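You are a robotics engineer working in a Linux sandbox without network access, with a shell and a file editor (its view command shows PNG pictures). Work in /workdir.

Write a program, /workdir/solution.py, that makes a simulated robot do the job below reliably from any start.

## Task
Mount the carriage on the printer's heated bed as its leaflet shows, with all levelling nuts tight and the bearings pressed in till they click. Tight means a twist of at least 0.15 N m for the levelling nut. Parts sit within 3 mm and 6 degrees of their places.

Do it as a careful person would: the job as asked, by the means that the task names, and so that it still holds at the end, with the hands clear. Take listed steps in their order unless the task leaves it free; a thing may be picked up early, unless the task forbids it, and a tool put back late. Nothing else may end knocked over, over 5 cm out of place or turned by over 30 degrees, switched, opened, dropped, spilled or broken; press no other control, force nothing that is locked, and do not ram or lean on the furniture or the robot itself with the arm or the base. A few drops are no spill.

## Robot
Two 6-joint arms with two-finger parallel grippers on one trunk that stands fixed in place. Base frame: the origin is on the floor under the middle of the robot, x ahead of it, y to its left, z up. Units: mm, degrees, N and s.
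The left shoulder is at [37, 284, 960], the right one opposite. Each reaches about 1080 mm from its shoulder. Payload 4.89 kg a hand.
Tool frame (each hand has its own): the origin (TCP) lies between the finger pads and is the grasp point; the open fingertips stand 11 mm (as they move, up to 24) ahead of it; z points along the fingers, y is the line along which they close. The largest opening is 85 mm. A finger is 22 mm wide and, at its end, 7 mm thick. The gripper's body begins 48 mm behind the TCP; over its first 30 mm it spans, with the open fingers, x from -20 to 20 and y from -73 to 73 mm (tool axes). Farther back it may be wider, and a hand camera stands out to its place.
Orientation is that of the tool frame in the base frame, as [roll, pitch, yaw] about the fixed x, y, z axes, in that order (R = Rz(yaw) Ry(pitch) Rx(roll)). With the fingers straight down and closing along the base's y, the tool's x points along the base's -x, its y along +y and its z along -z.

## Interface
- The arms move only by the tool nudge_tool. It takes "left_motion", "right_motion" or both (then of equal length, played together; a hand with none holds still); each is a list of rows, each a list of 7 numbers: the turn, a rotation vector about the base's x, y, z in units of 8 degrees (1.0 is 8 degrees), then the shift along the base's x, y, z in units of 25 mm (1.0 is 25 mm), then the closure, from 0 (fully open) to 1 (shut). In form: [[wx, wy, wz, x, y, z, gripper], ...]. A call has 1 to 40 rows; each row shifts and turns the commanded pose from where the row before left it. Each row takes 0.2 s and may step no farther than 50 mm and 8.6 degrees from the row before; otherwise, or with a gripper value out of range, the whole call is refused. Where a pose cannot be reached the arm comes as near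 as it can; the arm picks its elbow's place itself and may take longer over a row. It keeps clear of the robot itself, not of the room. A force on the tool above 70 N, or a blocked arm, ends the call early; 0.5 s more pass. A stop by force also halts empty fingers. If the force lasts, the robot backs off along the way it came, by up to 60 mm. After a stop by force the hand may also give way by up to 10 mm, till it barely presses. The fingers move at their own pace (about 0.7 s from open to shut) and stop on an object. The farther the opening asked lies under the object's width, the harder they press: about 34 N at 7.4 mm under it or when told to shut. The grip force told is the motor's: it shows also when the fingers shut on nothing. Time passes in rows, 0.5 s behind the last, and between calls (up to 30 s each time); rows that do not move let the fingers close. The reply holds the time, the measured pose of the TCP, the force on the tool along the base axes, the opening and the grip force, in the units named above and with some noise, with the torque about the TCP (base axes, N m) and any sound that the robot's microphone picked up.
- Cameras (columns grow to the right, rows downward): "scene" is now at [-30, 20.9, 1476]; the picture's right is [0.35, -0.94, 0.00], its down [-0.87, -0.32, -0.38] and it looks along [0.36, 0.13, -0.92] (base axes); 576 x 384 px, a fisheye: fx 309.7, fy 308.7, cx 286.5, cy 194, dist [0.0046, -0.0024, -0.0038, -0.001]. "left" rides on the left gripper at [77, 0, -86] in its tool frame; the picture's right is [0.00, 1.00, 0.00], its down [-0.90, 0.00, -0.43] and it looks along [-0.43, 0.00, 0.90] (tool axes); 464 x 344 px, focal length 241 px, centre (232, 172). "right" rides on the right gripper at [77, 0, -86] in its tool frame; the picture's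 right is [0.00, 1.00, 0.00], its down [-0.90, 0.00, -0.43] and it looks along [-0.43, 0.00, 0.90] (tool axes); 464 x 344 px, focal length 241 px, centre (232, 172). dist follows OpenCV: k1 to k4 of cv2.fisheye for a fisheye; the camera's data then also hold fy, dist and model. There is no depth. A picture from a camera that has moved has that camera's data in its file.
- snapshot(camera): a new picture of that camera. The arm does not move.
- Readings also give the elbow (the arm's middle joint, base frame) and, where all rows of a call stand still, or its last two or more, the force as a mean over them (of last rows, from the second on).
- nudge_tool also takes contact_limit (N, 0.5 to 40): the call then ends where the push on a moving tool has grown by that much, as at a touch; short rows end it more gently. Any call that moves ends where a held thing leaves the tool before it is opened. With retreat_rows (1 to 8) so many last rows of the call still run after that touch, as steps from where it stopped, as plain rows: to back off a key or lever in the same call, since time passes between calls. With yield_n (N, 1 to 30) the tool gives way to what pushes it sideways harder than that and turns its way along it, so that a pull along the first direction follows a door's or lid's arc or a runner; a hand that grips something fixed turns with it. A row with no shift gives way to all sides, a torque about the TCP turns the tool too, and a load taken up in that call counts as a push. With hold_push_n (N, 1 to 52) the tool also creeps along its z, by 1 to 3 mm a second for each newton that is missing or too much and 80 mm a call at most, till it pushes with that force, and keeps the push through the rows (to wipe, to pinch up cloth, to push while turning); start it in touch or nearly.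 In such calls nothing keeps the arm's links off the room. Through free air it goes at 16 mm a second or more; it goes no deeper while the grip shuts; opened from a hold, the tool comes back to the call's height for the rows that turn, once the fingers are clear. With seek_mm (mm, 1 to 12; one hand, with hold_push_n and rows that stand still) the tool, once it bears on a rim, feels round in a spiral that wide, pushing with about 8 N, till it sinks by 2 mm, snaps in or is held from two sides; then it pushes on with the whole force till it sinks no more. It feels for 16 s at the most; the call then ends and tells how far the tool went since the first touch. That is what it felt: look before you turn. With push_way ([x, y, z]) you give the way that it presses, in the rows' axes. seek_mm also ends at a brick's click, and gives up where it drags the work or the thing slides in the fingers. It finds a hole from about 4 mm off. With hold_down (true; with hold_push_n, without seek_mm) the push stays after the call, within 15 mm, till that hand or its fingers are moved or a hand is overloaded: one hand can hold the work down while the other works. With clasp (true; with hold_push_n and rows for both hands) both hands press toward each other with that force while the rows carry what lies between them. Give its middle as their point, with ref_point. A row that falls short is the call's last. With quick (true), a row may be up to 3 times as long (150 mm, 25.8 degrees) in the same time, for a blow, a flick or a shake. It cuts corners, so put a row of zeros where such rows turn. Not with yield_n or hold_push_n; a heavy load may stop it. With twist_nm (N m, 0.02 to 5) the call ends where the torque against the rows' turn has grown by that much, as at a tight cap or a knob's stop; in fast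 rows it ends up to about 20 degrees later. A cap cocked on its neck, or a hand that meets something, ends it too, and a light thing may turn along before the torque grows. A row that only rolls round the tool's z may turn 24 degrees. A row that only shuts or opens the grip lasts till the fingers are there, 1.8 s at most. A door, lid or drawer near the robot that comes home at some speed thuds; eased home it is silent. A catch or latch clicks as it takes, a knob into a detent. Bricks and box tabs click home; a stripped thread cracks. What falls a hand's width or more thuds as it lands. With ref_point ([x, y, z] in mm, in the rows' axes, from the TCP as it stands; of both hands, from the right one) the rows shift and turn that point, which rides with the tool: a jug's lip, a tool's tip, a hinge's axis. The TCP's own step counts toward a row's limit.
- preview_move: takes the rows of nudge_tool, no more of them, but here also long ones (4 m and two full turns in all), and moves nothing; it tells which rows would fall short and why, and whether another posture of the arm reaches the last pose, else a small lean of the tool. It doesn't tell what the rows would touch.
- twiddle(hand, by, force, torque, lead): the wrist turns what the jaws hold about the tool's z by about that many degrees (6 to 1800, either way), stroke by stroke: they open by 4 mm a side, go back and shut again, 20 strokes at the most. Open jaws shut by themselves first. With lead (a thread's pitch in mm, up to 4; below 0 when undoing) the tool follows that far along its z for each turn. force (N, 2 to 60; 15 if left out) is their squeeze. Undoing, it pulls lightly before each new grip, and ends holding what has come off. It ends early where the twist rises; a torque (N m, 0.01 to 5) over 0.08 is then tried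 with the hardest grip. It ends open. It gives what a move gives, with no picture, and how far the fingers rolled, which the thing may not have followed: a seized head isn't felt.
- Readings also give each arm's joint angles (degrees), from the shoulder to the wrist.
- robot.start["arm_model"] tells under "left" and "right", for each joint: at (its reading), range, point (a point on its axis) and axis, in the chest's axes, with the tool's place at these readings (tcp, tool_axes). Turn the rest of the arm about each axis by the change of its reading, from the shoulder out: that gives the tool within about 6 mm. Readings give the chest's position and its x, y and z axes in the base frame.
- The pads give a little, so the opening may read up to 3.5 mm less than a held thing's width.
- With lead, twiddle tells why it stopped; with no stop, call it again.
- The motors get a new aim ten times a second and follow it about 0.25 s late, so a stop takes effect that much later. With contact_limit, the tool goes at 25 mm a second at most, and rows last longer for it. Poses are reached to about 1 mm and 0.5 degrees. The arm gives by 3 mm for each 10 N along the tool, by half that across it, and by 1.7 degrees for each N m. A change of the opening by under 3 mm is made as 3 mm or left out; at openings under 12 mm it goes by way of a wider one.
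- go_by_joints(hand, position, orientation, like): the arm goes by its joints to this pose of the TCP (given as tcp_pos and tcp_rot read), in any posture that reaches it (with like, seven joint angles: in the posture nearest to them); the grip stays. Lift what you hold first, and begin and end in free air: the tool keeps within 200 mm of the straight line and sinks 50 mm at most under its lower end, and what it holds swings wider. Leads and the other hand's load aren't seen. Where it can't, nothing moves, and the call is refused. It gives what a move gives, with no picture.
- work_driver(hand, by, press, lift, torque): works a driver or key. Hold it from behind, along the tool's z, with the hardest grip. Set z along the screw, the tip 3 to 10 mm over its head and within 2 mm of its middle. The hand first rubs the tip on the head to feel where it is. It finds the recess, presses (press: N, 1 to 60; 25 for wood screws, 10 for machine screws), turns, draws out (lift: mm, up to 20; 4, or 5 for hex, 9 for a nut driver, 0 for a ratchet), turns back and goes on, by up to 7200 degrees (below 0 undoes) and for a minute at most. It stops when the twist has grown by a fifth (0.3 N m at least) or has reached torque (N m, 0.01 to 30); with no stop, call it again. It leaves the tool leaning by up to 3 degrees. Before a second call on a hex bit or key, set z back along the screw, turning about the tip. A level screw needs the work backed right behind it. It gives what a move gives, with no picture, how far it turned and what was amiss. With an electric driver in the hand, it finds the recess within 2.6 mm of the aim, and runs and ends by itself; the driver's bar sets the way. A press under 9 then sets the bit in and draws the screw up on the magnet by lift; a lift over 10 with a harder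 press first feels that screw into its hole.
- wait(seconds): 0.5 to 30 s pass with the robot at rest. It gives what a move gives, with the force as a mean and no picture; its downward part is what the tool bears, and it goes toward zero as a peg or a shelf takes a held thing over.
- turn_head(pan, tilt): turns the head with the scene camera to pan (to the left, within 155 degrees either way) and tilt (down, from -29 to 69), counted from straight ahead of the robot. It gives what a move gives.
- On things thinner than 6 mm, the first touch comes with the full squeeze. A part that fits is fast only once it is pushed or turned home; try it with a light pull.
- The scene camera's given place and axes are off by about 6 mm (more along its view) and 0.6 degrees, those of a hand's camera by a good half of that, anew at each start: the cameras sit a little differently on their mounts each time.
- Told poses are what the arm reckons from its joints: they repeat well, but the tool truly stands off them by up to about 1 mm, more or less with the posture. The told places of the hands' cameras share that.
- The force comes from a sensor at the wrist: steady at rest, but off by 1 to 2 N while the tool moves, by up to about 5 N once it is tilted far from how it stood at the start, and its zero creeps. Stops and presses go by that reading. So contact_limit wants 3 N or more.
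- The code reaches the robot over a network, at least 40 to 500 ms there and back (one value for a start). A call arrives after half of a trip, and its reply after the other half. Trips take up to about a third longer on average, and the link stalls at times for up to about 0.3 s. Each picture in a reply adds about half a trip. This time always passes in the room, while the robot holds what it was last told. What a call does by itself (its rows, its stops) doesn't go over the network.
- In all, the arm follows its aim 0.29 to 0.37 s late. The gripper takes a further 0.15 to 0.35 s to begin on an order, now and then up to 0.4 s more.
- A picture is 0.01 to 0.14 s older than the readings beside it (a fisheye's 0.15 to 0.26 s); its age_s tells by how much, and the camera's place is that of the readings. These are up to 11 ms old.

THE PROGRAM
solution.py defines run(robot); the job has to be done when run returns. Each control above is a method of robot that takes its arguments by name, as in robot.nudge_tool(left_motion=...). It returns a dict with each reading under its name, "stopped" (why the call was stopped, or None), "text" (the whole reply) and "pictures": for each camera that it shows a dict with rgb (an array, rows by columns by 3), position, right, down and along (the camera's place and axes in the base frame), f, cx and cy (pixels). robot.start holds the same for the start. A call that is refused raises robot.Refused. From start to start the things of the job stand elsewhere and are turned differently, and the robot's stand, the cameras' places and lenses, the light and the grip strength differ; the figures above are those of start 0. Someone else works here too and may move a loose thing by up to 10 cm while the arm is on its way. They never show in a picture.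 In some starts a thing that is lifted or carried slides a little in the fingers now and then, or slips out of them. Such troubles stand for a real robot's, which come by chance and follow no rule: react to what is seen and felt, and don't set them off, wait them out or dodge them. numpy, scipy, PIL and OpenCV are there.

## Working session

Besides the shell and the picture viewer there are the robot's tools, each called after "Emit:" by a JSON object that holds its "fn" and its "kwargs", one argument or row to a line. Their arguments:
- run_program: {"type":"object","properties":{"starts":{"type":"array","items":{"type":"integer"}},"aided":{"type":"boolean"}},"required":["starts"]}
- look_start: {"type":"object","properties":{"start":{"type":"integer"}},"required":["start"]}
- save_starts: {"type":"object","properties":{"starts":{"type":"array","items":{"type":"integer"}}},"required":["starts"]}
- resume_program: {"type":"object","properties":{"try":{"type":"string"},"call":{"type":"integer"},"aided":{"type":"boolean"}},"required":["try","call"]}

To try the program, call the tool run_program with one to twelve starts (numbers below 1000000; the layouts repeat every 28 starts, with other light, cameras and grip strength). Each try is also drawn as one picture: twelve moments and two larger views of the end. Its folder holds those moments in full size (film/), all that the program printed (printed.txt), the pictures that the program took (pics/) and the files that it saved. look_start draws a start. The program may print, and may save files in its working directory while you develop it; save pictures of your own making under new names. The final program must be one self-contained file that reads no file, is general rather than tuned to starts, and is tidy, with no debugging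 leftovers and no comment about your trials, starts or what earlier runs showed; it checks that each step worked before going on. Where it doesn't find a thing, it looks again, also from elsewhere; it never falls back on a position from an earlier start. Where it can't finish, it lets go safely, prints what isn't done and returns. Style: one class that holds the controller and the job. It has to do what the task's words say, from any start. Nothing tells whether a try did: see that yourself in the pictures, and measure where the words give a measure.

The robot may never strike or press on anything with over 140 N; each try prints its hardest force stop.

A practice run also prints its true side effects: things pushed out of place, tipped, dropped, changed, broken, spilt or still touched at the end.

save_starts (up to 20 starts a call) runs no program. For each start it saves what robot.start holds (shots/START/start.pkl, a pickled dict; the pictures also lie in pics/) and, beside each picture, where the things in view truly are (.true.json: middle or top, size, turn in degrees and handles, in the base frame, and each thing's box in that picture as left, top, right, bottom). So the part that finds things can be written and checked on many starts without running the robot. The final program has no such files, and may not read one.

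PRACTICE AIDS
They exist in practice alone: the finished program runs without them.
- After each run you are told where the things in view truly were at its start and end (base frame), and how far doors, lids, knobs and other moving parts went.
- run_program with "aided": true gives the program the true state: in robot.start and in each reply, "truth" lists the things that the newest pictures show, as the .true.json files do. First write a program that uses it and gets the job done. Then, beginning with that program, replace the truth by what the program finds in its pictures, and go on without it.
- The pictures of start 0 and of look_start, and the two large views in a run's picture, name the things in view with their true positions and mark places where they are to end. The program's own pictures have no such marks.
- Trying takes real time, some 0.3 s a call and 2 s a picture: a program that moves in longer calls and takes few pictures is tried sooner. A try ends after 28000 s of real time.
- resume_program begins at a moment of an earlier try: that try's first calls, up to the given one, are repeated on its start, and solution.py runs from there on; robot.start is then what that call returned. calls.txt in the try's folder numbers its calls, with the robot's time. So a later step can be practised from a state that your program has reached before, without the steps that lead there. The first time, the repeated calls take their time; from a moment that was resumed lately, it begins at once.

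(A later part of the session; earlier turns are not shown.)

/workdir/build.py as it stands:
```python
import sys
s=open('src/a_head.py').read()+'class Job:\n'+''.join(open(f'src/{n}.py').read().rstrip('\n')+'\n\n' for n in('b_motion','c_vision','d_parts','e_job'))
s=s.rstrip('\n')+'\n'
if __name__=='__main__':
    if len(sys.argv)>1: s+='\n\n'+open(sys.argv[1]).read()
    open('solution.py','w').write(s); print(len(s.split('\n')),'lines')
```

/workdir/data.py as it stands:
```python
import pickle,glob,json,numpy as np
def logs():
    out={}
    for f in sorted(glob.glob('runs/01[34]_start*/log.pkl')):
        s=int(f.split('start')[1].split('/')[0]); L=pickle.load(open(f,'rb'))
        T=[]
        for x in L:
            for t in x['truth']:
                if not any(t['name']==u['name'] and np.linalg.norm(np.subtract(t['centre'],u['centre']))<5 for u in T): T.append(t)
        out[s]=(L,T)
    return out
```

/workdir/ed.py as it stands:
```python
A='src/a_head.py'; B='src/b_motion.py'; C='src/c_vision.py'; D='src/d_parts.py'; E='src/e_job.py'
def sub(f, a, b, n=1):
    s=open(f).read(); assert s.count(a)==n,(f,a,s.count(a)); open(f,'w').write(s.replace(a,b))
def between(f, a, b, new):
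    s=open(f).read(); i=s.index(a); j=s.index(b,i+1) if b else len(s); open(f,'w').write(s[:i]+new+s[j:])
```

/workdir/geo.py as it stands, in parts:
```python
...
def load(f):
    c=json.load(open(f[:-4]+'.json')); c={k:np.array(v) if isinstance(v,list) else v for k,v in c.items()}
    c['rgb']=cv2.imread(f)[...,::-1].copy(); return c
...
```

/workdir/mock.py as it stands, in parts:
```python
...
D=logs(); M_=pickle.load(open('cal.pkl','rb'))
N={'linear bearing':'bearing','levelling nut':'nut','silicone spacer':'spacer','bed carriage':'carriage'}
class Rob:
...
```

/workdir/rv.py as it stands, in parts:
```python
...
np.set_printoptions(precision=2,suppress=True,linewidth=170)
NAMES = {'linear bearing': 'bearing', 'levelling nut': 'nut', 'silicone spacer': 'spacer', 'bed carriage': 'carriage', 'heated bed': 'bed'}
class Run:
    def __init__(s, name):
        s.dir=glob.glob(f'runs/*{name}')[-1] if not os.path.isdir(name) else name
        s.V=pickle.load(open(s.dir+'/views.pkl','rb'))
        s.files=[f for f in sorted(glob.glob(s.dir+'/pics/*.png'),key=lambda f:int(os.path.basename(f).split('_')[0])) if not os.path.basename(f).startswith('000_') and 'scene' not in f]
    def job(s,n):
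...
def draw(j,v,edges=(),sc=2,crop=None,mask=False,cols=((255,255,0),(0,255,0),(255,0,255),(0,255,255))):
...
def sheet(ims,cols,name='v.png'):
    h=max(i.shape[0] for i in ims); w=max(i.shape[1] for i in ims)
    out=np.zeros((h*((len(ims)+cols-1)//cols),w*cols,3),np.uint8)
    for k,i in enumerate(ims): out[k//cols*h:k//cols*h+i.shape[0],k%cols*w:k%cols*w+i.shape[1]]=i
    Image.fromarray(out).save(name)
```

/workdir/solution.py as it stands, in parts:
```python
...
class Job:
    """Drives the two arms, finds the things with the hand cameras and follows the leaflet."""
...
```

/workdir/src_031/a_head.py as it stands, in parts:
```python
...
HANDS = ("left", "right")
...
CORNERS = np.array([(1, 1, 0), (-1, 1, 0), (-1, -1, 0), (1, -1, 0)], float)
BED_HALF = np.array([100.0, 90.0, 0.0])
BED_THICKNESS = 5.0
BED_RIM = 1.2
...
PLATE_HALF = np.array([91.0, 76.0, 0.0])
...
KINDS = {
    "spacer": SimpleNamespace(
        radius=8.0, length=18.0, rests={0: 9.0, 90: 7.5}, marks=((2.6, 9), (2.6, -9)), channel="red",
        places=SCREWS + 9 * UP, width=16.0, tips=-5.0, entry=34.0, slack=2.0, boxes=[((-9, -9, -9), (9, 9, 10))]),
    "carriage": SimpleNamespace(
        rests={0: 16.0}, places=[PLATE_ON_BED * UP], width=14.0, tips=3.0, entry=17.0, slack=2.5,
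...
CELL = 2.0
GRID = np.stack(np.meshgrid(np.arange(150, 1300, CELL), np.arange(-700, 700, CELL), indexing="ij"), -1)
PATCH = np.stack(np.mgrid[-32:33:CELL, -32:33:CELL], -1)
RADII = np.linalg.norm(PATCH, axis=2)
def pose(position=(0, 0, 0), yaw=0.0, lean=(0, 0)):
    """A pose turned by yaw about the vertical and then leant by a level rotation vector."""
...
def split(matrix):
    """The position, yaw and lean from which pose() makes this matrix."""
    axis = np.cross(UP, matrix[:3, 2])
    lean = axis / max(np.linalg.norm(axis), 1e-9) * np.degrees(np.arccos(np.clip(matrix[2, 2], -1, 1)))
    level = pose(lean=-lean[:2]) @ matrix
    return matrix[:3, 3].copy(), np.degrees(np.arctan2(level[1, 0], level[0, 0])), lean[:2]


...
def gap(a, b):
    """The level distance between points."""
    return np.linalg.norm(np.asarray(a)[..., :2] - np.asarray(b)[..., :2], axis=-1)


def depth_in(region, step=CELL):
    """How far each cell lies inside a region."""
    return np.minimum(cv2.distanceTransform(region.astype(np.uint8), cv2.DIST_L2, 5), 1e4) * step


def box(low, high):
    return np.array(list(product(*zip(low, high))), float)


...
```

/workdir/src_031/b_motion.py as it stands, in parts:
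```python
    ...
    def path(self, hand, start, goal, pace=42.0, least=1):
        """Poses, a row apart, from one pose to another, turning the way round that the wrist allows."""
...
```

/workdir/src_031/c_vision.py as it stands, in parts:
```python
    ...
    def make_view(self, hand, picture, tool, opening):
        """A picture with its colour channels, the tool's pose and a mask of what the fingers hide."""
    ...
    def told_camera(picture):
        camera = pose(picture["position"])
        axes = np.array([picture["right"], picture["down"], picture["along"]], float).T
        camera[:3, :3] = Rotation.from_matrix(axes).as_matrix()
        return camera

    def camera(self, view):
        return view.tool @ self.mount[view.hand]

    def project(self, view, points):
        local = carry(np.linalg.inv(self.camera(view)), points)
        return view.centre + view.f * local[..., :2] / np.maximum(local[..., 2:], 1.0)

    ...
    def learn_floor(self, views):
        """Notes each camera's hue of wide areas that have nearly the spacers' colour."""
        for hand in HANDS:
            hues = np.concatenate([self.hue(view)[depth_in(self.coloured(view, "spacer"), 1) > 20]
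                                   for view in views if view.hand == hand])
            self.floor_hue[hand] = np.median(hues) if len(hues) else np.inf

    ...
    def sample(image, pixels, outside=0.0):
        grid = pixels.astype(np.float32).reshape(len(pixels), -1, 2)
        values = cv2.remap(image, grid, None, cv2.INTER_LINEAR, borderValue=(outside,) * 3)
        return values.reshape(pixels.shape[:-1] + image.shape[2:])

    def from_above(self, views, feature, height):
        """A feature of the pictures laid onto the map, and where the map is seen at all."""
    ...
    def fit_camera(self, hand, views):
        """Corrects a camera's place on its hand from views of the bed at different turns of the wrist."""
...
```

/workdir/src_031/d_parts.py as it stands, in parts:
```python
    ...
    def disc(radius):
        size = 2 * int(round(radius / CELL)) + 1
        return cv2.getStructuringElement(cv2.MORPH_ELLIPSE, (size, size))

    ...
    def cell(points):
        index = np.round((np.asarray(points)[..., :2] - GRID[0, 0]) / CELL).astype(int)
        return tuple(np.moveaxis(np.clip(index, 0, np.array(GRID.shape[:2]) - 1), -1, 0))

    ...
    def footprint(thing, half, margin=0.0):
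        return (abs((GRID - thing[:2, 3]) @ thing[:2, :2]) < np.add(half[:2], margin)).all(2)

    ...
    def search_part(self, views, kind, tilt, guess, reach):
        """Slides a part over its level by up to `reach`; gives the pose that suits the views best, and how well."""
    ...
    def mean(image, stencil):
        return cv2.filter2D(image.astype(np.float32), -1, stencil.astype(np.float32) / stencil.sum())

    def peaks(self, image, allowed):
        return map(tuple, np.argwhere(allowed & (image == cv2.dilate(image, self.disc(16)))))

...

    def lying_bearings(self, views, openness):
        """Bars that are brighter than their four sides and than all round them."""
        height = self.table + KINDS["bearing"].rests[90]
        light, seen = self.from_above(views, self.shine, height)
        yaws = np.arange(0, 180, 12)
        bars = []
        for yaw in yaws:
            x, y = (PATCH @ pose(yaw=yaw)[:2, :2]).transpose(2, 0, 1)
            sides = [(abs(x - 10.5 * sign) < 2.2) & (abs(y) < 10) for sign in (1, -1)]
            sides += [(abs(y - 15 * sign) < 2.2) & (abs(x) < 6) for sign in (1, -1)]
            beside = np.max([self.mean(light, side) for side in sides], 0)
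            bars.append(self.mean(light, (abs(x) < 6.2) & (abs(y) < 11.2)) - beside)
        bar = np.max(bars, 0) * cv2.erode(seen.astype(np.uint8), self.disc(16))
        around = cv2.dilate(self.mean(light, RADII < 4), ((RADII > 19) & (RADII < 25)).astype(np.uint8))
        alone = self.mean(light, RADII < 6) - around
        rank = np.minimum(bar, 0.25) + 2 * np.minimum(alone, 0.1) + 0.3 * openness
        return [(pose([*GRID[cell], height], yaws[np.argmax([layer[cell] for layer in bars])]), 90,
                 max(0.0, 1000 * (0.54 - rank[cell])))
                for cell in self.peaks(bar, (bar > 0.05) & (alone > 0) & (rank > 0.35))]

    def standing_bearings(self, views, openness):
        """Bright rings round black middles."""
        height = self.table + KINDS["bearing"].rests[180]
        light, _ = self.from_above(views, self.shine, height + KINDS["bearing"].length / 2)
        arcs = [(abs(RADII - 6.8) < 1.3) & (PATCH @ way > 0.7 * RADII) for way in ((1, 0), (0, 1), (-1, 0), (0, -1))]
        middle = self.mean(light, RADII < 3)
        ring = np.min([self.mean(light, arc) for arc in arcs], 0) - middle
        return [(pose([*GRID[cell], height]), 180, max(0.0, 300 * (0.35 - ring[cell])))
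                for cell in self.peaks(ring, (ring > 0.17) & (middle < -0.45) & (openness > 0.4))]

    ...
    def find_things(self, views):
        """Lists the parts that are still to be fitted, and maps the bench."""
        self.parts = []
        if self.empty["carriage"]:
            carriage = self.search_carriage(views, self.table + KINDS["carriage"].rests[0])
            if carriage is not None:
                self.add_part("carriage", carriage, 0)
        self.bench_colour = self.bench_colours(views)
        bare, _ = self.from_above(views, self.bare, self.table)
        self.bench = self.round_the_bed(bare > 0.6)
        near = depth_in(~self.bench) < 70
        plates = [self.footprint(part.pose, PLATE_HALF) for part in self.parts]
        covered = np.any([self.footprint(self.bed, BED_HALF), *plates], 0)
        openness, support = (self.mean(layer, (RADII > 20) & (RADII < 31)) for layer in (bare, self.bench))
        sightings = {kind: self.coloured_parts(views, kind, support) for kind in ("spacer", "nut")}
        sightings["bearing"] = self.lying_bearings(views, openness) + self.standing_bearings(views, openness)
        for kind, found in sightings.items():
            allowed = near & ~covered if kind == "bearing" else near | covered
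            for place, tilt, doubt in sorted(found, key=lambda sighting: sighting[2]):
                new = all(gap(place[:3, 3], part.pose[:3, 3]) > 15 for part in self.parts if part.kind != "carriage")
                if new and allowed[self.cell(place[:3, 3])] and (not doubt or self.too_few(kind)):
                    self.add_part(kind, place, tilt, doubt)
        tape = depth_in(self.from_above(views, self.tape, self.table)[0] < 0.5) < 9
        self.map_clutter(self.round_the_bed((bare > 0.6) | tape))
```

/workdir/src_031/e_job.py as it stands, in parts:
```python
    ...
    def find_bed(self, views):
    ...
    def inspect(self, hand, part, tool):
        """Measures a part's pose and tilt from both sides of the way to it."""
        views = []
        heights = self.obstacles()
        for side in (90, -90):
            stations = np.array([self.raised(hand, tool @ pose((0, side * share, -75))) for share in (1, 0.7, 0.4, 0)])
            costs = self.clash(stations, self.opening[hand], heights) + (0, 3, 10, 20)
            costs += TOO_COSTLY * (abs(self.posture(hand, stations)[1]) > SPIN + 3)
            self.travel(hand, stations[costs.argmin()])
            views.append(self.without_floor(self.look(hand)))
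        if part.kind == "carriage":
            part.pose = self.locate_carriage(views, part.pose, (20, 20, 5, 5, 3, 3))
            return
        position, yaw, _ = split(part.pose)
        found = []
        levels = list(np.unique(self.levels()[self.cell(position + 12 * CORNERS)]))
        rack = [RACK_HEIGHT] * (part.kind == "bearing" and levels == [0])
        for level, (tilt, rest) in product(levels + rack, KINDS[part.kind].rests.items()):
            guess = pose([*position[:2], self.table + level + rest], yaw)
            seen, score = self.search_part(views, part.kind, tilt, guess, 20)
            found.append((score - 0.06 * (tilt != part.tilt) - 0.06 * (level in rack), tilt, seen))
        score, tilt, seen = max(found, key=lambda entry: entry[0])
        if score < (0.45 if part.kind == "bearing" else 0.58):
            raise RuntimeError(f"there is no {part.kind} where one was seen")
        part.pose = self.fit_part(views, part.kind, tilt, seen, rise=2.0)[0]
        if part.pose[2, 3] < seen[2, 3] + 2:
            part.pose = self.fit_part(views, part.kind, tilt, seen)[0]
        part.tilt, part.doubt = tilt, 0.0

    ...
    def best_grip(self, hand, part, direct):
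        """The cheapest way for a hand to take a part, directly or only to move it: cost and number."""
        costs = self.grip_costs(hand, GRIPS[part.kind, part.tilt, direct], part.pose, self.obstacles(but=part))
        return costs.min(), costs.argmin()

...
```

View /workdir/v.png

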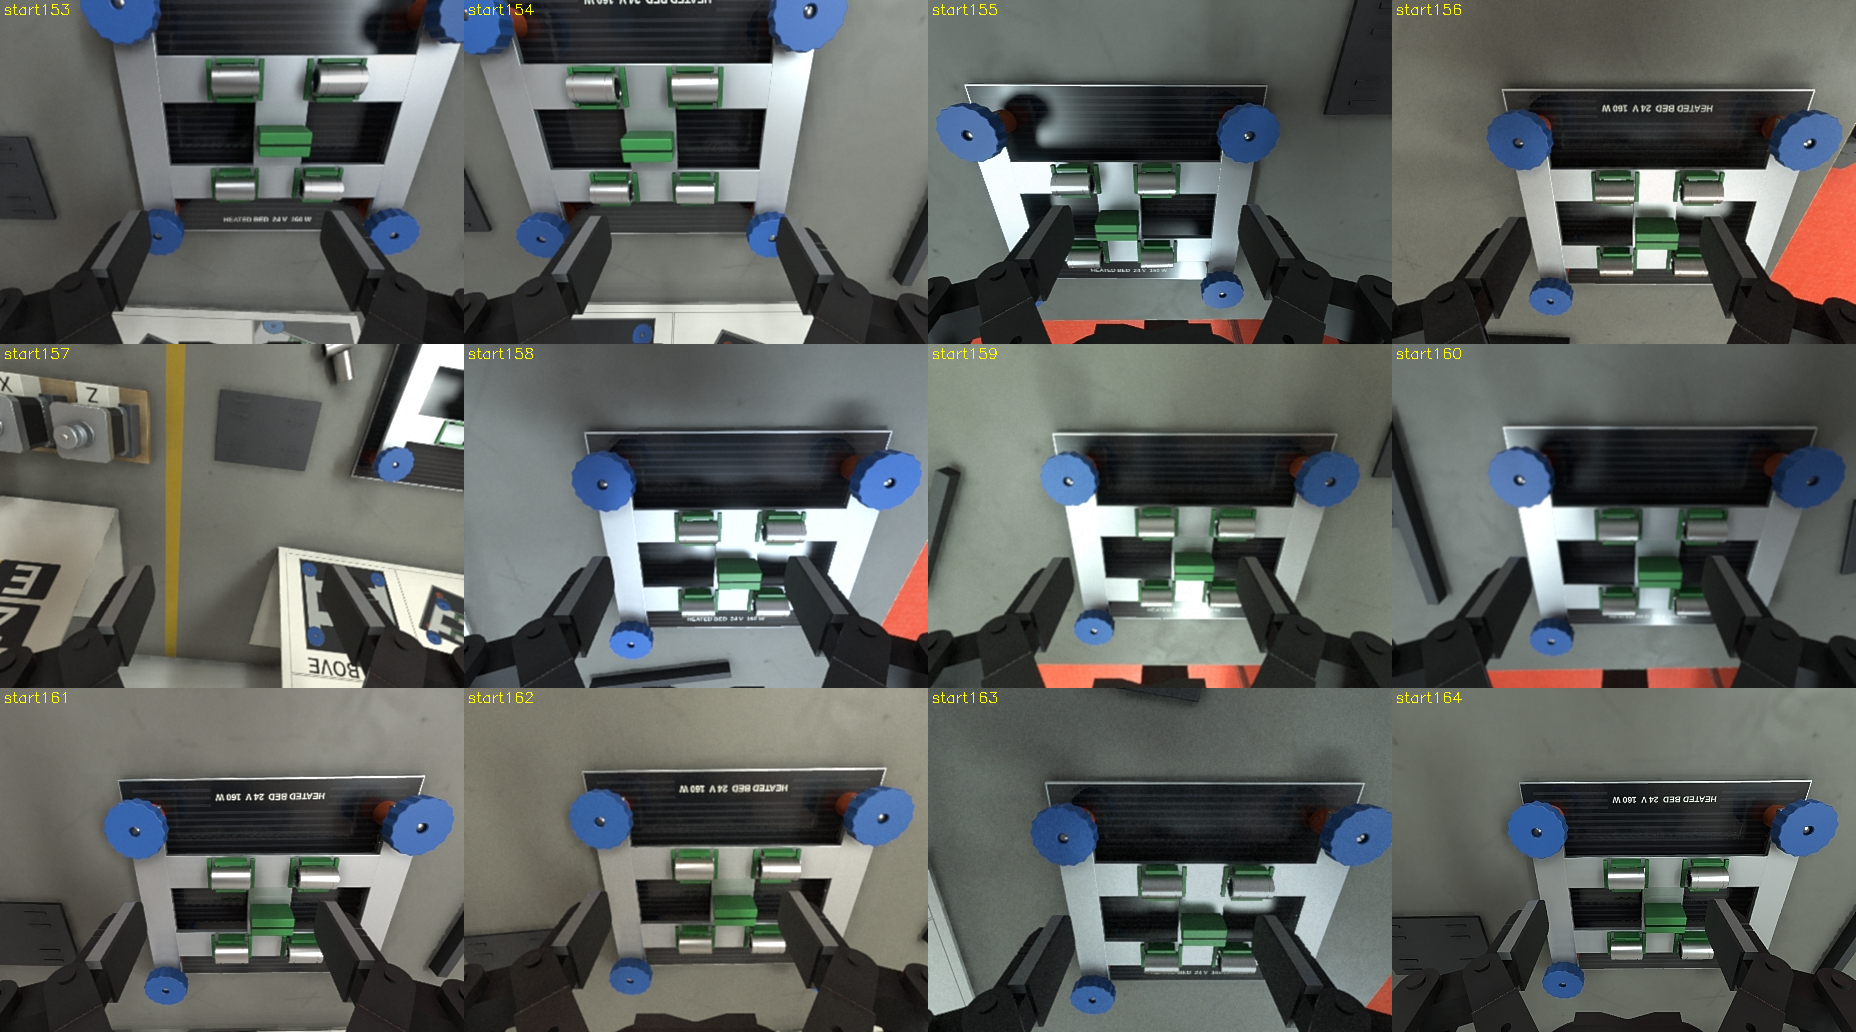

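```bash
cd /workdir && cat > cr.py <<'E'
"""replay the pictures of a clean run"""
from rv import *
M0=pose((77,0,-86)); M0[:3,:3]=Rotation.from_matrix(np.array([[0,1,0],[-.9,0,-.434],[-.434,0,.9]]).T).as_matrix()
class Clean:
    def __init__(s,name):
        s.dir=glob.glob(f'runs/*{name}')[-1]
        s.n=sorted(int(os.path.basename(f).split('_')[0]) for f in glob.glob(s.dir+'/pics/*.png') if not os.path.basename(f).startswith('000_'))
        j=s.j=Job.__new__(Job); j.told_mount={h:M0 for h in HANDS}; j.mount=dict(j.told_mount); j.rim=dict.fromkeys(HANDS,BED_RIM); j.floor_hue={}
        j.table=740.; j.calibrated=True; j.bed=j.held=None; j.parts=[]; j.misses=[]; j.bumps=[]; j.empty={k:list(range(len(v.places))) for k,v in KINDS.items()}
        V=s.views(s.n[:12]); j.learn_floor(V[:6]); j.find_bed(V[:6])
        for h,vs in zip(HANDS,(V[6:9],V[9:12])): print('cal %.2f'%j.fit_camera(h,vs),end=' ')
    def view(s,n,w=85):
        f=glob.glob(f'{s.dir}/pics/{n:03d}_*.png')[0]; pic=json.load(open(f[:-3]+'json')); pic['rgb']=np.array(Image.open(f).convert('RGB'))
        v=s.j.make_view(f[:-4].split('_')[-1],pic,Job.told_camera(pic)@np.linalg.inv(M0),w); v.raw=pic['rgb']; return v
    def views(s,ns,w=85): return [s.view(n,w) for n in ns]
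    def span(s,a,b): return [n for n in s.n if a<=n<=b]
E
cat > t48.py <<'E'
from cr import *
R=Clean('031_start157'); j=R.j
for k in ('spacer','carriage','nut'): j.empty[k]=[]
V=R.views(R.span(496,541)); j.find_bed(V[:6]); j.find_things(V)
print([(p.kind,p.pose[:2,3],p.doubt) for p in j.parts])
light,seen=j.from_above(V,j.shine,747.5); l6,_=j.from_above(V[:6],j.shine,747.5)
def pic(a,lo,hi,box=(700,900,-200,0)):
    i0,j0=j.cell([box[0],box[2]]); i1,j1=j.cell([box[1],box[3]])
    return cv2.cvtColor(cv2.resize(np.clip((a[i0:i1,j0:j1]-lo)/(hi-lo)*255,0,255).astype(np.uint8),None,fx=4,fy=4,interpolation=cv2.INTER_NEAREST),cv2.COLOR_GRAY2RGB)
v=R.view(532); u=j.project(v,np.array([785,-95,747.])).astype(int)
sheet([pic(light,-.7,.5),pic(l6,-.7,.5),pic(j.bench*1.,0,1),draw(j,v,sc=5,crop=(u[0]-40,u[1]-40,u[0]+40,u[1]+40))],4)
E
python3 t48.py
```

```text
cal 0.93 cal 0.90 [('bearing', array([ 984., -170.]), 0.0), ('bearing', array([1006., -102.]), np.float32(11.439144)), ('bearing', array([ 882., -230.]), np.float32(105.98412)), ('bearing', array([1042.,   62.]), np.float32(155.19455))]
```

View /workdir/v.png

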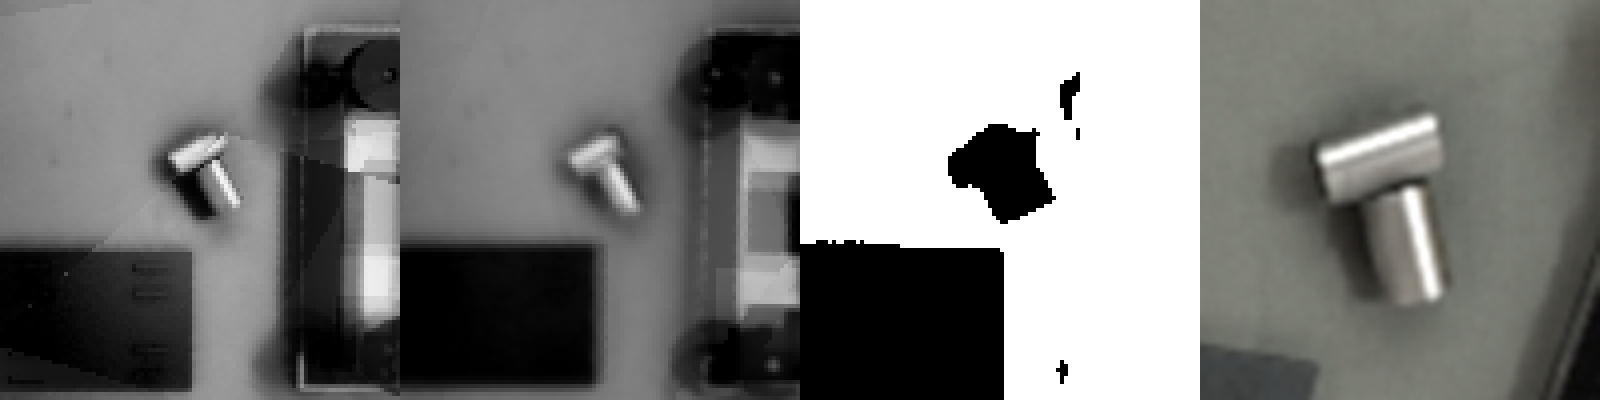

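```bash
cd /workdir && cat > t49.py <<'E'
import glob,re
for d in sorted(glob.glob('runs/029_*')+glob.glob('runs/030_*')):
    L=open(d+'/dev.txt').read().split('\n')
    for i,l in enumerate(L):
        if 'TROUBLE' in l and 'left the tool' in l:
            take=[x for x in L[:i] if ' TAKE ' in x][-1]; before=[x for x in L[:i] if 'THINGS' in x][-1]
            after=[x for x in L[i:] if 'THINGS' in x][0]
            print(d[-3:],re.sub(r' +',' ',take)[:50],'| lost at',re.findall(r'\[[^\]]*\]',L[i-1])[0])
            k=take.split()[2][1]
            f=lambda s:re.findall(r' %s\[[^\]]*\]\S*'%k,s)
            print('     bed',re.findall(r'\[[^\]]*\]',after)[0],'before',*f(before),'  after',*f(after))
E
python3 t49.py | cut -c1-230
```

```text
139 113 TAKE Ls [620.9 -63. 748.3] y0.0 l[0. 0.] cost  | lost at [682.5, -40.5, 839.5]
     bed [804.3 111.7 744.3] before  s[678 140]  s[642  54]  s[635 246]  s[621 -63]   after  s[635 246]  s[660 -46]  s[642  54]
139 840 TAKE Rn~10 [945. -72.2 748.3] y0.0 l[0. 0.] co | lost at [773.3, -142.1, 802.4]
     bed [805.  111.9 744.3] before  n[ 951 -204]  n[945 -72]  n[654 -15]   after  n[ 774 -141]
144 501 TAKE Rn [667.6 43.8 748.3] y0.0 l[0. 0.] cost  | lost at [711.2, 25.1, 839.8]
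     bed [803.6  32.7 744.3] before  n[ 755 -101]  n[ 662 -249]  n[668  44]  n[ 970 -135]   after  n[ 755 -101]  n[ 663 -249]  n[680  39]  n[ 970 -134]
146 277 TAKE Rs [759.1 143.3 748.6] y0.0 l[0. 0.] cost | lost at [758.1, 142.8, 835.7]
     bed [804.4 -42.6 744.6] before  s[763  88]  s[639 -27]  s[684  71]  s[759 143]   after  s[759 145]
146 1134 TAKE Rb [ 638. -348. 747.1] y144.0 l[0. 0.] c | lost at [636.9, -346.1, 839.6]
     bed [805.1 -42.4 744.6] before  b[ 638 -348]  b[ 696 -222]  b[ 942 -284]  b[966  38]   after  b[ 638 -348]  b[ 696 -222]  b[ 942 -284]  b[966  38]
151 245 TAKE Ls [686.7 285.4 748.3] y0.0 l[0. 0.] cost | lost at [699.5, 199.9, 839.1]
     bed [796.1 106.6 744.3] before  s[669 140]  s[633  92]  s[687 285]  s[627 254]   after  s[691 243]
151 386 TAKE Ln [ 715. -175.7 748.3] y0.0 l[0. 0.] cos | lost at [738.8, -140.9, 839.3]
     bed [796.2 107.2 744.3] before  n[ 715 -176]  n[656  37]  n[ 968 -109]  n[953  50]   after  n[ 725 -161]  n[657  37]  n[ 969 -108]  n[954  50]
```

```bash
cd /workdir && cat vt.py; cat spoil.py; sed -n 60,100p mock.py
```

```text
import sys,time,pickle
from data import logs
from build import s as src
import os
exec(src)
np.set_printoptions(precision=2,suppress=True,linewidth=170)
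M=pose((76.8,0,-85.9)); M[:3,:3]=Rotation.from_euler('xyz',[-25.5,0,90],degrees=True).as_matrix()
def mk(s):
    j=Job.__new__(Job); j.told_mount={h:M for h in HANDS}
    j.mount=dict(j.told_mount); j.table=740.; j.rim=dict.fromkeys(HANDS,BED_RIM)
    return j
def views(j,L,tags,hand=None):
    return [j.make_view(x['hand'],x['pic'],j.told_camera(x['pic'])@np.linalg.inv(M),x['w']) for x in L if x['tag'] in tags and hand in(None,x['hand'])]
def draw(j,v,edges=(),sc=2):
    im=v.rgb.copy(); im[v.clear==0]*=np.array([1,1,2],np.float32); im[v.clear==0,2]+=30
    im=cv2.resize(np.clip(im,0,255).astype(np.uint8),None,fx=sc,fy=sc,interpolation=cv2.INTER_CUBIC)
    for e in edges:
        for u in j.project(v,e[:,0]):
            cv2.circle(im,tuple(int(a) for a in np.clip((u+.5)*sc-.5,-1e4,1e4).round()),1,(255,255,0),-1)
    return im

def ready(s,L,T):
    j=mk(s); b=[t for t in T if t['name']=='heated bed'][0]; c=[t for t in T if t['name']=='bed carriage'][0]
    for h in HANDS:
        j.bed=pose([*b['centre'][:2],745],b['yaw']); j.fit_camera(h,views(j,L,['cal'],h))
    j.carriage=pose([*c['centre'][:2],756],c['yaw'])
    return j
def custom(kind, yaws, r0, r1, tilt, flip=0):
    width = 2 * KINDS[kind].radius; found = []
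    for yaw, (side, lean) in product(yaws, ((90, 35), (-90, 55))):
        a = np.radians(lean)
        tool = pose((0, r1 - 11 * np.cos(a), 1.5 - r0 + 11 * np.sin(a)), side, (lean, 0)) @ DOWN @ pose((0, 0, -fingertip(width)))
        found.append((pose(yaw=yaw) @ tool, np.linalg.inv(tool) @ pose(lean=(90, 0)) @ pose(yaw=flip), tilt, width, 0.0))
    return SimpleNamespace(**dict(zip(("tool", "grip", "tilt", "width", "cost"), map(np.array, zip(*found)))))
class Spoil(Dev):
    def __init__(s, robot):
        super().__init__(robot); rng = np.random.default_rng(int(abs(sum(robot.start['left_tcp_pos'])) * 10) + int(robot.start['pictures']['left']['f'] * 100))
        s.rng = rng; s.plan = {k: rng.choice(v) for k, v in PLAN.items()}; print(*s.plan.values()); s.home = None
    def free_spots(s, takers, keep_free):
        f = super().free_spots(takers, keep_free)
        return f if s.home is None else f + [(s.home, f[0][1] - 30)]
    def turn(s, part, options):
        key = part.kind, part.tilt, True; old = GRIPS[key]; GRIPS[key] = options
        try:
            c, hand = min((s.best_grip(h, part, True)[0], h) for h in HANDS)
            if c > 30: return False
            s.home = part.pose[:2, 3].copy()
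            if not s.take(hand, part, True): return False
            s.put_aside(HANDS); return True
        finally: GRIPS[key] = old; s.home = None
    def fit_next(s, kind):
        how = s.plan.get(kind)
        if how in ('flip', 'edge', 'stand') and len(s.empty[kind]) <= 3:
            for part in [p for p in s.parts if p.kind == kind and not p.doubt]:
                if s.turn(part, custom('nut', range(0, 360, 15), 9, 16.6, 90, 180) if kind == 'nut' else custom('bearing', (0, 180), 7.5, 12, 180)):
                    del s.plan[kind]
                    if how == 'flip': s.turn(s.parts[-1], custom('nut', (180,), 16.6, 5, 180))
                    s.seq.append('<%s>' % how); raise RuntimeError('spoiled ' + how)
        super().fit_next(kind)
    def put_on(s, hand, kind, index):
        how = s.plan.get(kind)
        if how in ('here', 'bed') and len(s.empty[kind]) <= 3:
            del s.plan[kind]; s.rise(hand); t = s.tool(hand)
            if how == 'bed':
                p = carry(s.bed, s.rng.uniform(-1, 1, 3) * BED_HALF); t = s.upright(hand, [*p[:2], s.table + 100]); s.travel(hand, t)
            ts = np.array([t @ pose(lean=(0, a)) for a in (45, -35, 25, -25, 0)])
            s.move(hand, ts[np.argmin(s.strain(hand, ts) + np.arange(5) * 20)], 20)
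            s.release(hand); s.seq.append('<%s>' % how); raise RuntimeError('dropped ' + how)
        super().put_on(hand, kind, index)
Main = Spoil
MOST = 11
PLAN = dict(spacer=['here', 'here', 'bed'], nut=['edge', 'here', 'bed', 'no'], bearing=['stand', 'stand', 'here'])
    def locate_clips(s,v): pass
    def confirm(s,*a): s.unconfirmed=None
    def tighten(s,h,i,run_down): s.robot.t+=70 if run_down else 6; s.release(h)
    def take(s,h,part,direct):
        final=direct
        c,n=s.best_grip(h,part,final); t=part.pose@GRIPS[part.kind,part.tilt,final].tool[n]
        s.log.append('%s%s%s'%(h[0].upper(),part.kind[0],'' if final else '~%d'%round(np.linalg.norm(split(t@DOWN)[2])))+('(%.0f)'%c if c>15 else ''))
        return Job.take(s,h,part,final)
    def set_down(s,t):
        Job.set_down(s,t); p=s.parts.pop(); p.pose[2,3]+=3; s.log.append('room%.0f'%depth_in(s.bench&(s.obstacles()==0))[s.cell(p.pose[:3,3])]); s.parts.append(p)
    def pull_bed(s,sh): s.log.append('PULL%d,%d'%tuple(sh[:2])); Job.pull_bed(s,sh)
for s in ([int(a) for a in sys.argv[1:]] or D) if __name__=='__main__' else []:
    r=Rob(D[s][1]); j=Mock(r); r.job=j; j.s=s; j.log=[]; t0=time.time()
    try: j.work()
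    except Exception: traceback.print_exc(limit=-2)
    print(s%28,' '.join(j.log),r.worst,'t%.0f cpu%.0f'%(r.t,time.time()-t0),flush=True)
```

```bash
cd /workdir && cat > t50.py <<'E'
from cr import *
import vt,copy,time
def cands(j,V):
    height=j.table+7.5; light,seen=j.from_above(V,j.shine,height); yaws=np.arange(0,180,12); bars=[]
    for yaw in yaws:
        x,y=(PATCH@pose(yaw=yaw)[:2,:2]).transpose(2,0,1)
        sides=[(abs(x-10.5*s)<2.2)&(abs(y)<10) for s in (1,-1)]+[(abs(y-15*s)<2.2)&(abs(x)<6) for s in (1,-1)]
        b=np.sort([j.mean(light,s) for s in sides],0)
        bars.append(j.mean(light,(abs(x)<6.2)&(abs(y)<11.2))-(b[2]+b[1])/2*0-b[2])
    bar=np.max(bars,0)*cv2.erode(seen.astype(np.uint8),j.disc(16))
    bare,_=j.from_above(V,j.bare,j.table); op=j.mean(bare,(RADII>20)&(RADII<31))
    plates=[j.footprint(p.pose,PLATE_HALF) for p in j.parts if p.kind=='carriage']
    ok=(depth_in(~j.bench)<70)&~np.any([j.footprint(j.bed,BED_HALF),*plates],0)
    out=[]
    for c in map(tuple,np.argwhere(ok&(bar>.05)&(bar==cv2.dilate(bar,j.disc(10))))):
        if op[c]<.15: continue
        p=pose([*GRID[c],height],yaws[np.argmax([l[c] for l in bars])])
        vs=[v for v in V if j.sample(v.clear,j.project(v,p[:3,3]+12*CORNERS[:,None])).all()]
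        vs=sorted(vs,key=lambda v:np.linalg.norm(j.camera(v)[:3,3]-p[:3,3]))[:3]
        if not vs: continue
        q,sc=j.search_part(vs,'bearing',90,p,5.6)
        out.append((q[:2,3],bar[c],op[c],sc))
    return out
def report(name,j,V,T):
    t=time.time(); C=cands(j,V); tr=[];fa=[]
    for p,b,o,s in C: (tr if min(gap(p,x) for x in T)<7 else fa).append((s,b,o,p))
    tr.sort(key=lambda e:-e[0]); fa.sort(key=lambda e:-e[0])
    print(name,len(C),'%.0fs'%(time.time()-t),'T',*['%.2f/%.2f'%e[:2] for e in tr],'F',*['%.2f/%.2f/%.1f'%e[:3] for e in fa[:3]],flush=True)
if __name__=='__main__':
  if sys.argv[1]=='157':
    R=Clean('031_start157'); j=R.j
    for k in ('spacer','carriage','nut'): j.empty[k]=[]
    for ns in (R.span(496,508),R.span(496,541)):
        V=R.views(ns); j.find_bed(V[:6]); j.find_things(V); report('157',j,V,[(962,-23),(980,-174),(792,-93),(774,-101)])
  else:
    D=vt.logs(); M_=pickle.load(open('cal.pkl','rb'))
    for s in list(D)[int(sys.argv[1])::int(sys.argv[2])]:
        j=Job.__new__(Job); j.table=740.; j.rim=dict.fromkeys(HANDS,BED_RIM); j.mount,j.bed,_=copy.deepcopy(M_[s]); j.floor_hue={}; j.misses=[]; j.empty={k:list(range(len(v.places))) for k,v in KINDS.items()}
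        V=vt.views(j,D[s][0],['A','B','cal','fine']); j.learn_floor(V[:6]); j.find_things(V)
        report(s%28,j,V,[t['centre'] for t in D[s][1] if t['name']=='linear bearing'])
E
python3 t50.py 157; python3 t50.py 0 2 > m1.txt & python3 t50.py 1 2 > m2.txt; wait; cat m1.txt m2.txt
```

```text
cal 0.93 cal 0.90 157 99 5s T 0.64/0.39 0.61/0.34 0.48/0.45 0.42/0.33 F 0.60/0.35/0.6 0.57/0.12/0.4 0.54/0.14/0.4
157 127 8s T 0.75/0.49 0.54/0.24 0.53/0.40 0.51/0.14 F 0.56/0.59/0.5 0.51/0.37/0.7 0.45/0.14/0.2
13 121 7s T 0.82/0.60 0.76/0.38 0.73/0.52 0.56/0.41 F 0.62/0.21/0.5 0.62/0.55/0.4 0.62/0.17/0.5
16 133 8s T 0.68/0.40 0.55/0.54 0.53/0.39 0.52/0.27 F 0.55/0.14/0.3 0.55/0.15/0.5 0.54/0.19/0.5
0 137 9s T 0.87/0.57 0.72/0.51 0.55/0.39 0.44/0.41 F 0.70/0.33/0.4 0.60/0.21/0.5 0.59/0.17/0.4
5 152 9s T 0.79/0.36 0.71/0.28 0.61/0.52 0.53/0.33 F 0.71/0.23/0.3 0.69/0.31/0.2 0.68/0.31/0.6
9 122 8s T 0.70/0.62 0.70/0.41 0.57/0.31 0.53/0.35 F 0.55/0.23/0.2 0.54/0.42/0.2 0.52/0.33/0.5
19 116 8s T 0.72/0.39 0.71/0.36 0.70/0.46 0.49/0.42 F 0.66/0.24/0.5 0.62/0.17/0.4 0.60/0.43/0.6
23 138 9s T 0.75/0.46 0.66/0.31 0.62/0.36 0.55/0.52 F 0.70/0.19/0.4 0.69/0.17/0.4 0.67/0.18/0.3
26 103 7s T 0.88/0.64 0.68/0.53 0.63/0.29 0.62/0.36 F 0.56/0.19/0.7 0.53/0.20/0.7 0.50/0.33/0.4
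14 108 6s T 0.80/0.35 0.69/0.22 0.57/0.30 0.51/0.23 F 0.74/0.27/0.2 0.71/0.08/0.4 0.70/0.08/0.3
20 131 8s T 0.57/0.28 0.55/0.36 0.49/0.47 0.42/0.38 F 0.89/0.41/0.2 0.60/0.38/0.5 0.58/0.24/0.4
1 112 8s T 0.66/0.24 0.65/0.43 0.56/0.46 0.46/0.39 F 0.56/0.32/0.4 0.56/0.33/0.5 0.53/0.37/0.3
8 202 11s T 0.74/0.30 0.60/0.27 0.58/0.28 0.52/0.41 F 0.80/0.60/0.2 0.76/0.72/0.2 0.65/0.22/0.3
18 107 7s T 0.86/0.49 0.64/0.32 0.62/0.26 0.59/0.41 F 0.56/0.18/0.7 0.55/0.45/0.8 0.55/0.19/0.4
22 126 8s T 0.77/0.35 0.75/0.40 0.64/0.56 0.56/0.28 F 0.66/0.41/0.2 0.55/0.39/0.7 0.52/0.32/0.4
25 123 8s T 0.70/0.25 0.67/0.41 0.65/0.53 0.56/0.37 F 0.58/0.56/0.3 0.51/0.40/0.3 0.48/0.11/0.4
27 125 8s T 0.74/0.51 0.63/0.40 0.61/0.35 0.51/0.38 F 0.56/0.15/0.4 0.55/0.27/0.2 0.54/0.15/0.4
```

```bash
cd /workdir && cat > t51.py <<'E'
from cr import *
import vt,copy,time
def feats(j,V):
    height=j.table+7.5; light,seen=j.from_above(V,j.shine,height); yaws=np.arange(0,180,12); bars=[]; b4=[]
    for yaw in yaws:
        x,y=(PATCH@pose(yaw=yaw)[:2,:2]).transpose(2,0,1)
        sides=[(abs(x-10.5*s)<2.2)&(abs(y)<10) for s in (1,-1)]+[(abs(y-15*s)<2.2)&(abs(x)<6) for s in (1,-1)]
        b=np.sort([j.mean(light,s) for s in sides],0); m=j.mean(light,(abs(x)<6.2)&(abs(y)<11.2))
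        bars.append(m-b[2]); b4.append(m-b[3])
    bar=np.max(bars,0)*cv2.erode(seen.astype(np.uint8),j.disc(16)); b4=np.max(b4,0)
    bare,_=j.from_above(V,j.bare,j.table); op=j.mean(bare,(RADII>20)&(RADII<31))
    plates=[j.footprint(p.pose,PLATE_HALF) for p in j.parts if p.kind=='carriage']
    ok=(depth_in(~j.bench)<70)&~np.any([j.footprint(j.bed,BED_HALF),*plates],0)
    core=j.mean(light,RADII<6); sm=j.mean(light,RADII<4)
    R2=np.linalg.norm(np.stack(np.mgrid[-52:53:CELL,-52:53:CELL],-1),axis=2)
    far=core-cv2.dilate(sm,((R2>41)&(R2<47)).astype(np.uint8)); al=core-cv2.dilate(sm,((RADII>19)&(RADII<25)).astype(np.uint8))
    sup=j.mean(j.bench,(R2>30)&(R2<50))
    _,lab,st,_=cv2.connectedComponentsWithStats((j.mean(light,RADII<3)>0.12).astype(np.uint8))
    out=[]
    for c in map(tuple,np.argwhere(ok&(bar>.1)&(bar==cv2.dilate(bar,j.disc(10))))):
        if op[c]<.15: continue
        out.append([*GRID[c],bar[c],b4[c],op[c],core[c],al[c],far[c],sup[c],st[lab[c],4]*4*(lab[c]>0),gap(GRID[c],j.bed[:3,3])])
    return np.array(out),light
def rec(name,j,V,T):
    F,light=feats(j,V); t=np.array([min(gap(f,x) for x in T) for f in F]); ALL.append((name,F,t,light.astype(np.float16)))
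ALL=[]
if sys.argv[1]=='157':
    R=Clean('031_start157'); j=R.j
    for k in ('spacer','carriage','nut'): j.empty[k]=[]
    for ns,T in ((R.span(496,508),2),(R.span(496,541),2),(R.span(646,659),0),(R.span(646,688),0)):
        V=R.views(ns); j.find_bed(V[:6]); j.find_things(V); rec('157',j,V,[(962,-23),(980,-174)][:T]+[(792,-93),(774,-101)])
else:
    D=vt.logs(); M_=pickle.load(open('cal.pkl','rb'))
    for s in list(D)[int(sys.argv[1])::int(sys.argv[2])]:
        j=Job.__new__(Job); j.table=740.; j.rim=dict.fromkeys(HANDS,BED_RIM); j.mount,j.bed,_=copy.deepcopy(M_[s]); j.floor_hue={}; j.misses=[]; j.empty={k:list(range(len(v.places))) for k,v in KINDS.items()}
        V=vt.views(j,D[s][0],['A','B','cal','fine']); j.learn_floor(V[:6]); j.find_things(V)
        rec(s%28,j,V,[t['centre'] for t in D[s][1] if t['name']=='linear bearing'])
pickle.dump(ALL,open('f_%s.pkl'%sys.argv[1],'wb'))
E
python3 t51.py 157; python3 t51.py 0 2 & python3 t51.py 1 2; wait; cat > t52.py <<'E'
import pickle,numpy as np
np.set_printoptions(precision=2,suppress=True,linewidth=170)
A=sum((pickle.load(open(f'f_{n}.pkl','rb')) for n in ('157','0','1')),[])
print('x y bar3 bar4 open core alone far support area dist')
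for n,F,t,_ in A[:4]: print(F[(t<9)&(F[:,0]<850)])
T=np.concatenate([F[t<7] for n,F,t,_ in A[4:]]); N=np.concatenate([F[t>16] for n,F,t,_ in A])
print('true',len(T)); print(np.percentile(T[:,2:],[0,5,50,100],axis=0)); print('false',len(N)); print(np.percentile(N[:,2:],[5,50,90,99],axis=0))
E
python3 t52.py
```

```text
cal 0.93 cal 0.90 x y bar3 bar4 open core alone far support area dist
[[ 776.   -104.      0.34    0.28    0.72    0.19   -0.12    0.2     0.85  116.    158.58]
 [ 794.    -92.      0.33    0.26    0.68    0.18   -0.08    0.2     0.81  124.    144.47]]
[[ 776.   -104.      0.4     0.29    0.75    0.24   -0.07    0.19    0.94  160.    158.58]
 [ 792.    -88.      0.24    0.11    0.71    0.17   -0.15    0.11    0.86  124.    140.63]]
[[ 776.   -104.      0.35    0.3     0.73    0.19   -0.12    0.19    0.86  124.    158.55]
 [ 794.    -92.      0.33    0.25    0.7     0.19   -0.08    0.2     0.82  124.    144.3 ]]
[[ 776.   -104.      0.4     0.34    0.74    0.27   -0.06    0.22    0.91  168.    158.55]
 [ 792.    -90.      0.25    0.2     0.71    0.2    -0.17    0.16    0.85  116.    142.47]]
true 63
[[  0.22   0.02   0.24  -0.01   0.    -0.43   0.     0.   143.37]
 [  0.26   0.12   0.58   0.05   0.08  -0.32   0.36   0.   149.  ]
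 [  0.39   0.3    0.92   0.16   0.24   0.13   0.9  100.   210.22]
 [  0.64   0.47   0.98   0.34   0.42   0.33   1.   240.   398.41]]
false 1376
[[     0.11     -0.16      0.2      -0.33     -0.45     -0.58     -0.        0.      177.88]
 [     0.2       0.02      0.43      0.06     -0.08     -0.13      0.3       0.      336.98]
 [     0.38      0.18      0.68      0.44     -0.01     -0.02      0.61 228692.      454.51]
 [     0.54      0.29      0.84      0.49      0.03      0.04      1.   271932.      580.9 ]]
```

```bash
cd /workdir && cat >> t52.py <<'E'
def rank(F,a,b):
    bar=np.maximum(F[:,3],F[:,2]-a); al=np.maximum(F[:,6],F[:,7]-b); r=np.minimum(bar,.25)+2*np.minimum(al,.1)+.3*F[:,4]
    return np.where((bar>.05)&(al>0),r,0)
P=np.concatenate([F[(t<9)&(F[:,0]<850)] for n,F,t,_ in A[:4]])
for a,b in ((9,9),(9,.08),(.1,.08),(.15,.08),(.1,.05),(.1,.12)):
    rt,rn=rank(T,a,b),rank(N,a,b); print(a,b,'true sure',(rt>.54).sum(),'listed',(rt>.35).sum(),'| false sure',(rn>.54).sum(),'listed',(rn>.35).sum(),'pair',rank(P,a,b))
print(N[rank(N,.1,.08)>.45])
E
python3 t52.py | tail -n +20
```

```text
9 9 true sure 60 listed 62 | false sure 1 listed 10 pair [0. 0. 0. 0. 0. 0. 0. 0.]
9 0.08 true sure 60 listed 62 | false sure 1 listed 13 pair [0.66 0.65 0.67 0.38 0.67 0.66 0.67 0.58]
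0.1 0.08 true sure 60 listed 63 | false sure 1 listed 28 pair [0.66 0.65 0.67 0.41 0.67 0.66 0.67 0.58]
0.15 0.08 true sure 60 listed 63 | false sure 1 listed 25 pair [0.66 0.65 0.67 0.38 0.67 0.66 0.67 0.58]
0.1 0.05 true sure 60 listed 63 | false sure 1 listed 31 pair [0.66 0.65 0.67 0.47 0.67 0.66 0.67 0.61]
0.1 0.12 true sure 60 listed 63 | false sure 1 listed 25 pair [0.63 0.61 0.62 0.   0.62 0.62 0.67 0.5 ]
[[  1004.     -104.        0.59      0.29      0.54      0.46      0.07      0.01      0.56   1048.      253.92]
 [   900.     -308.        0.46      0.25      0.36      0.11     -0.12      0.13      0.        0.      373.64]
 [  1110.      228.        0.23      0.13      0.52      0.46      0.12     -0.03      0.21  32788.      273.91]
 [  1230.      226.        0.38      0.02      0.58      0.44      0.02     -0.06      0.32  32788.      376.43]
 [  1170.       -8.        0.31      0.18      0.39      0.26      0.1       0.02      0.3     260.      456.44]
 [   594.      286.        0.39      0.27      0.73      0.27      0.01      0.04      0.65 271932.      356.73]
 [   896.     -408.        0.47      0.17      0.49      0.09     -0.14      0.11     -0.        0.      351.46]]
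```

```bash
cd /workdir && python3 - <<'E'
from ed import *
sub(A,'PATCH = np.stack(np.mgrid[-32:33:CELL, -32:33:CELL], -1)','PATCH = np.stack(np.mgrid[-48:49:CELL, -48:49:CELL], -1)')
between(D,'    def lying_bearings(','    def standing_bearings(','''    def lying_bearings(self, views, openness):
        """Bars that are brighter than their sides and than all round them, but for a neighbour that they touch."""
        height = self.table + KINDS["bearing"].rests[90]
        light, seen = self.from_above(views, self.shine, height)
        yaws = np.arange(0, 180, 12)
        bars = []
        for yaw in yaws:
            x, y = (PATCH @ pose(yaw=yaw)[:2, :2]).transpose(2, 0, 1)
            sides = [(abs(x - 10.5 * sign) < 2.2) & (abs(y) < 10) for sign in (1, -1)]
            sides += [(abs(y - 15 * sign) < 2.2) & (abs(x) < 6) for sign in (1, -1)]
            *_, second, brightest = np.sort([self.mean(light, side) for side in sides], 0)
            bars.append(self.mean(light, (abs(x) < 6.2) & (abs(y) < 11.2)) - np.minimum(brightest, second + 0.1))
        bar = np.max(bars, 0) * cv2.erode(seen.astype(np.uint8), self.disc(16))
        near, far = (cv2.dilate(self.mean(light, RADII < 4), (abs(RADII - radius) < 3).astype(np.uint8))
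                     for radius in (22, 44))
        alone = self.mean(light, RADII < 6) - np.minimum(near, far + 0.08)
        rank = (np.minimum(bar, 0.25) + 2 * np.minimum(alone, 0.1) + 0.3 * openness) * (alone > 0)
        # On the dark bed, the bright plate is always near.
        levels = self.levels()
        rank[levels > 0] = np.minimum(bar, 0.53)[levels > 0]
        return [(pose([*GRID[cell], height + levels[cell]], yaws[np.argmax([layer[cell] for layer in bars])]), 90,
                 max(0.0, 1000 * (0.54 - rank[cell])))
                for cell in self.peaks(bar, (bar > 0.05) & (rank > 0.35) & (levels <= BED_THICKNESS))]

''')
sub(D,'''        plates = [self.footprint(part.pose, PLATE_HALF) for part in self.parts]
        covered = np.any([self.footprint(self.bed, BED_HALF), *plates], 0)
''','''        plates = np.any([self.footprint(part.pose, PLATE_HALF) for part in self.parts], 0)
''')
sub(D,'''            allowed = near & ~covered if kind == "bearing" else near | covered
''','''            allowed = near & ~plates if kind == "bearing" else near | plates
''')
sub(E,'''        for level, (tilt, rest) in product(levels + rack, KINDS[part.kind].rests.items()):
            guess = pose([*position[:2], self.table + level + rest], yaw)
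            seen, score = self.search_part(views, part.kind, tilt, guess, 20)
''','''        reach = min([20] + [gap(position, other.pose[:3, 3]) / 2 for other in self.parts
                            if other is not part and other.kind == part.kind and not other.doubt])
        for level, (tilt, rest) in product(levels + rack, KINDS[part.kind].rests.items()):
            guess = pose([*position[:2], self.table + level + rest], yaw)
            seen, score = self.search_part(views, part.kind, tilt, guess, max(reach, 7))
''')
E
grep -n "RADII\|PATCH" src/*.py | cut -c1-170
cat > t53.py <<'E'
from cr import *
import time
R=Clean('031_start157'); j=R.j
for k in ('spacer','carriage','nut'): j.empty[k]=[]
for ns,e in ((R.span(496,508),[0,1,2,3]),(R.span(496,541),[0,1,2,3]),(R.span(646,659),[0,1]),(R.span(646,688),[0,1])):
    j.empty['bearing']=e; t=time.time(); V=R.views(ns); j.find_bed(V[:6]); j.find_things(V); print('%.0fs'%(time.time()-t),*['%s%s y%.0f ?%.0f'%(p.kind[0],p.pose[:3,3],split(p.pose)[1],p.doubt) for p in j.parts])
    for p in j.parts[:2]: print('   ',[(h[0],d,'%.0f'%j.best_grip(h,p,d)[0]) for h in HANDS for d in (True,False)])
E
python3 t53.py
```

```text
src/a_head.py:67:PATCH = np.stack(np.mgrid[-48:49:CELL, -48:49:CELL], -1)
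src/a_head.py:68:RADII = np.linalg.norm(PATCH, axis=2)
src/d_parts.py:156:            x, y = (PATCH @ pose(yaw=yaw)[:2, :2]).transpose(2, 0, 1)
src/d_parts.py:162:        near, far = (cv2.dilate(self.mean(light, RADII < 4), (abs(RADII - radius) < 3).astype(np.uint8))
src/d_parts.py:164:        alone = self.mean(light, RADII < 6) - np.minimum(near, far + 0.08)
src/d_parts.py:177:        arcs = [(abs(RADII - 6.8) < 1.3) & (PATCH @ way > 0.7 * RADII) for way in ((1, 0), (0, 1), (-1, 0), (0, -1))]
src/d_parts.py:178:        middle = self.mean(light, RADII < 3)
src/d_parts.py:205:        openness, support = (self.mean(layer, (RADII > 20) & (RADII < 31)) for layer in (bare, self.bench))
cal 0.93 cal 0.90 4s b[ 778.  -106.   747.5] y12 ?0 b[794.  -90.  747.5] y96 ?0 b[964.  -22.  747.5] y120 ?0 b[ 984.  -172.   747.5] y108 ?0
    [('l', True, '15'), ('l', False, '15'), ('r', True, '14'), ('r', False, '14')]
    [('l', True, '32'), ('l', False, '29'), ('r', True, '33'), ('r', False, '28')]
5s b[ 774.  -104.   747.5] y48 ?0 b[ 982.  -172.   747.5] y144 ?0 b[1004.  -104.   747.5] y60 ?0 b[1046.    66.   747.5] y0 ?87 b[ 882.  -230.   747.5] y24 ?106
    [('l', True, '6'), ('l', False, '6'), ('r', True, '5'), ('r', False, '5')]
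    [('l', True, '1065'), ('l', False, '1035'), ('r', True, '1019'), ('r', False, '11')]
4s b[ 778.  -106.   747.5] y12 ?0 b[794.  -90.  747.5] y144 ?0
    [('l', True, '15'), ('l', False, '15'), ('r', True, '14'), ('r', False, '14')]
    [('l', True, '48'), ('l', False, '17'), ('r', True, '49'), ('r', False, '16')]
5s b[ 776.  -102.   747.5] y24 ?0 b[794.  -90.  747.5] y96 ?0
    [('l', True, '8'), ('l', False, '8'), ('r', True, '7'), ('r', False, '7')]
    [('l', True, '49'), ('l', False, '25'), ('r', True, '49'), ('r', False, '23')]
```

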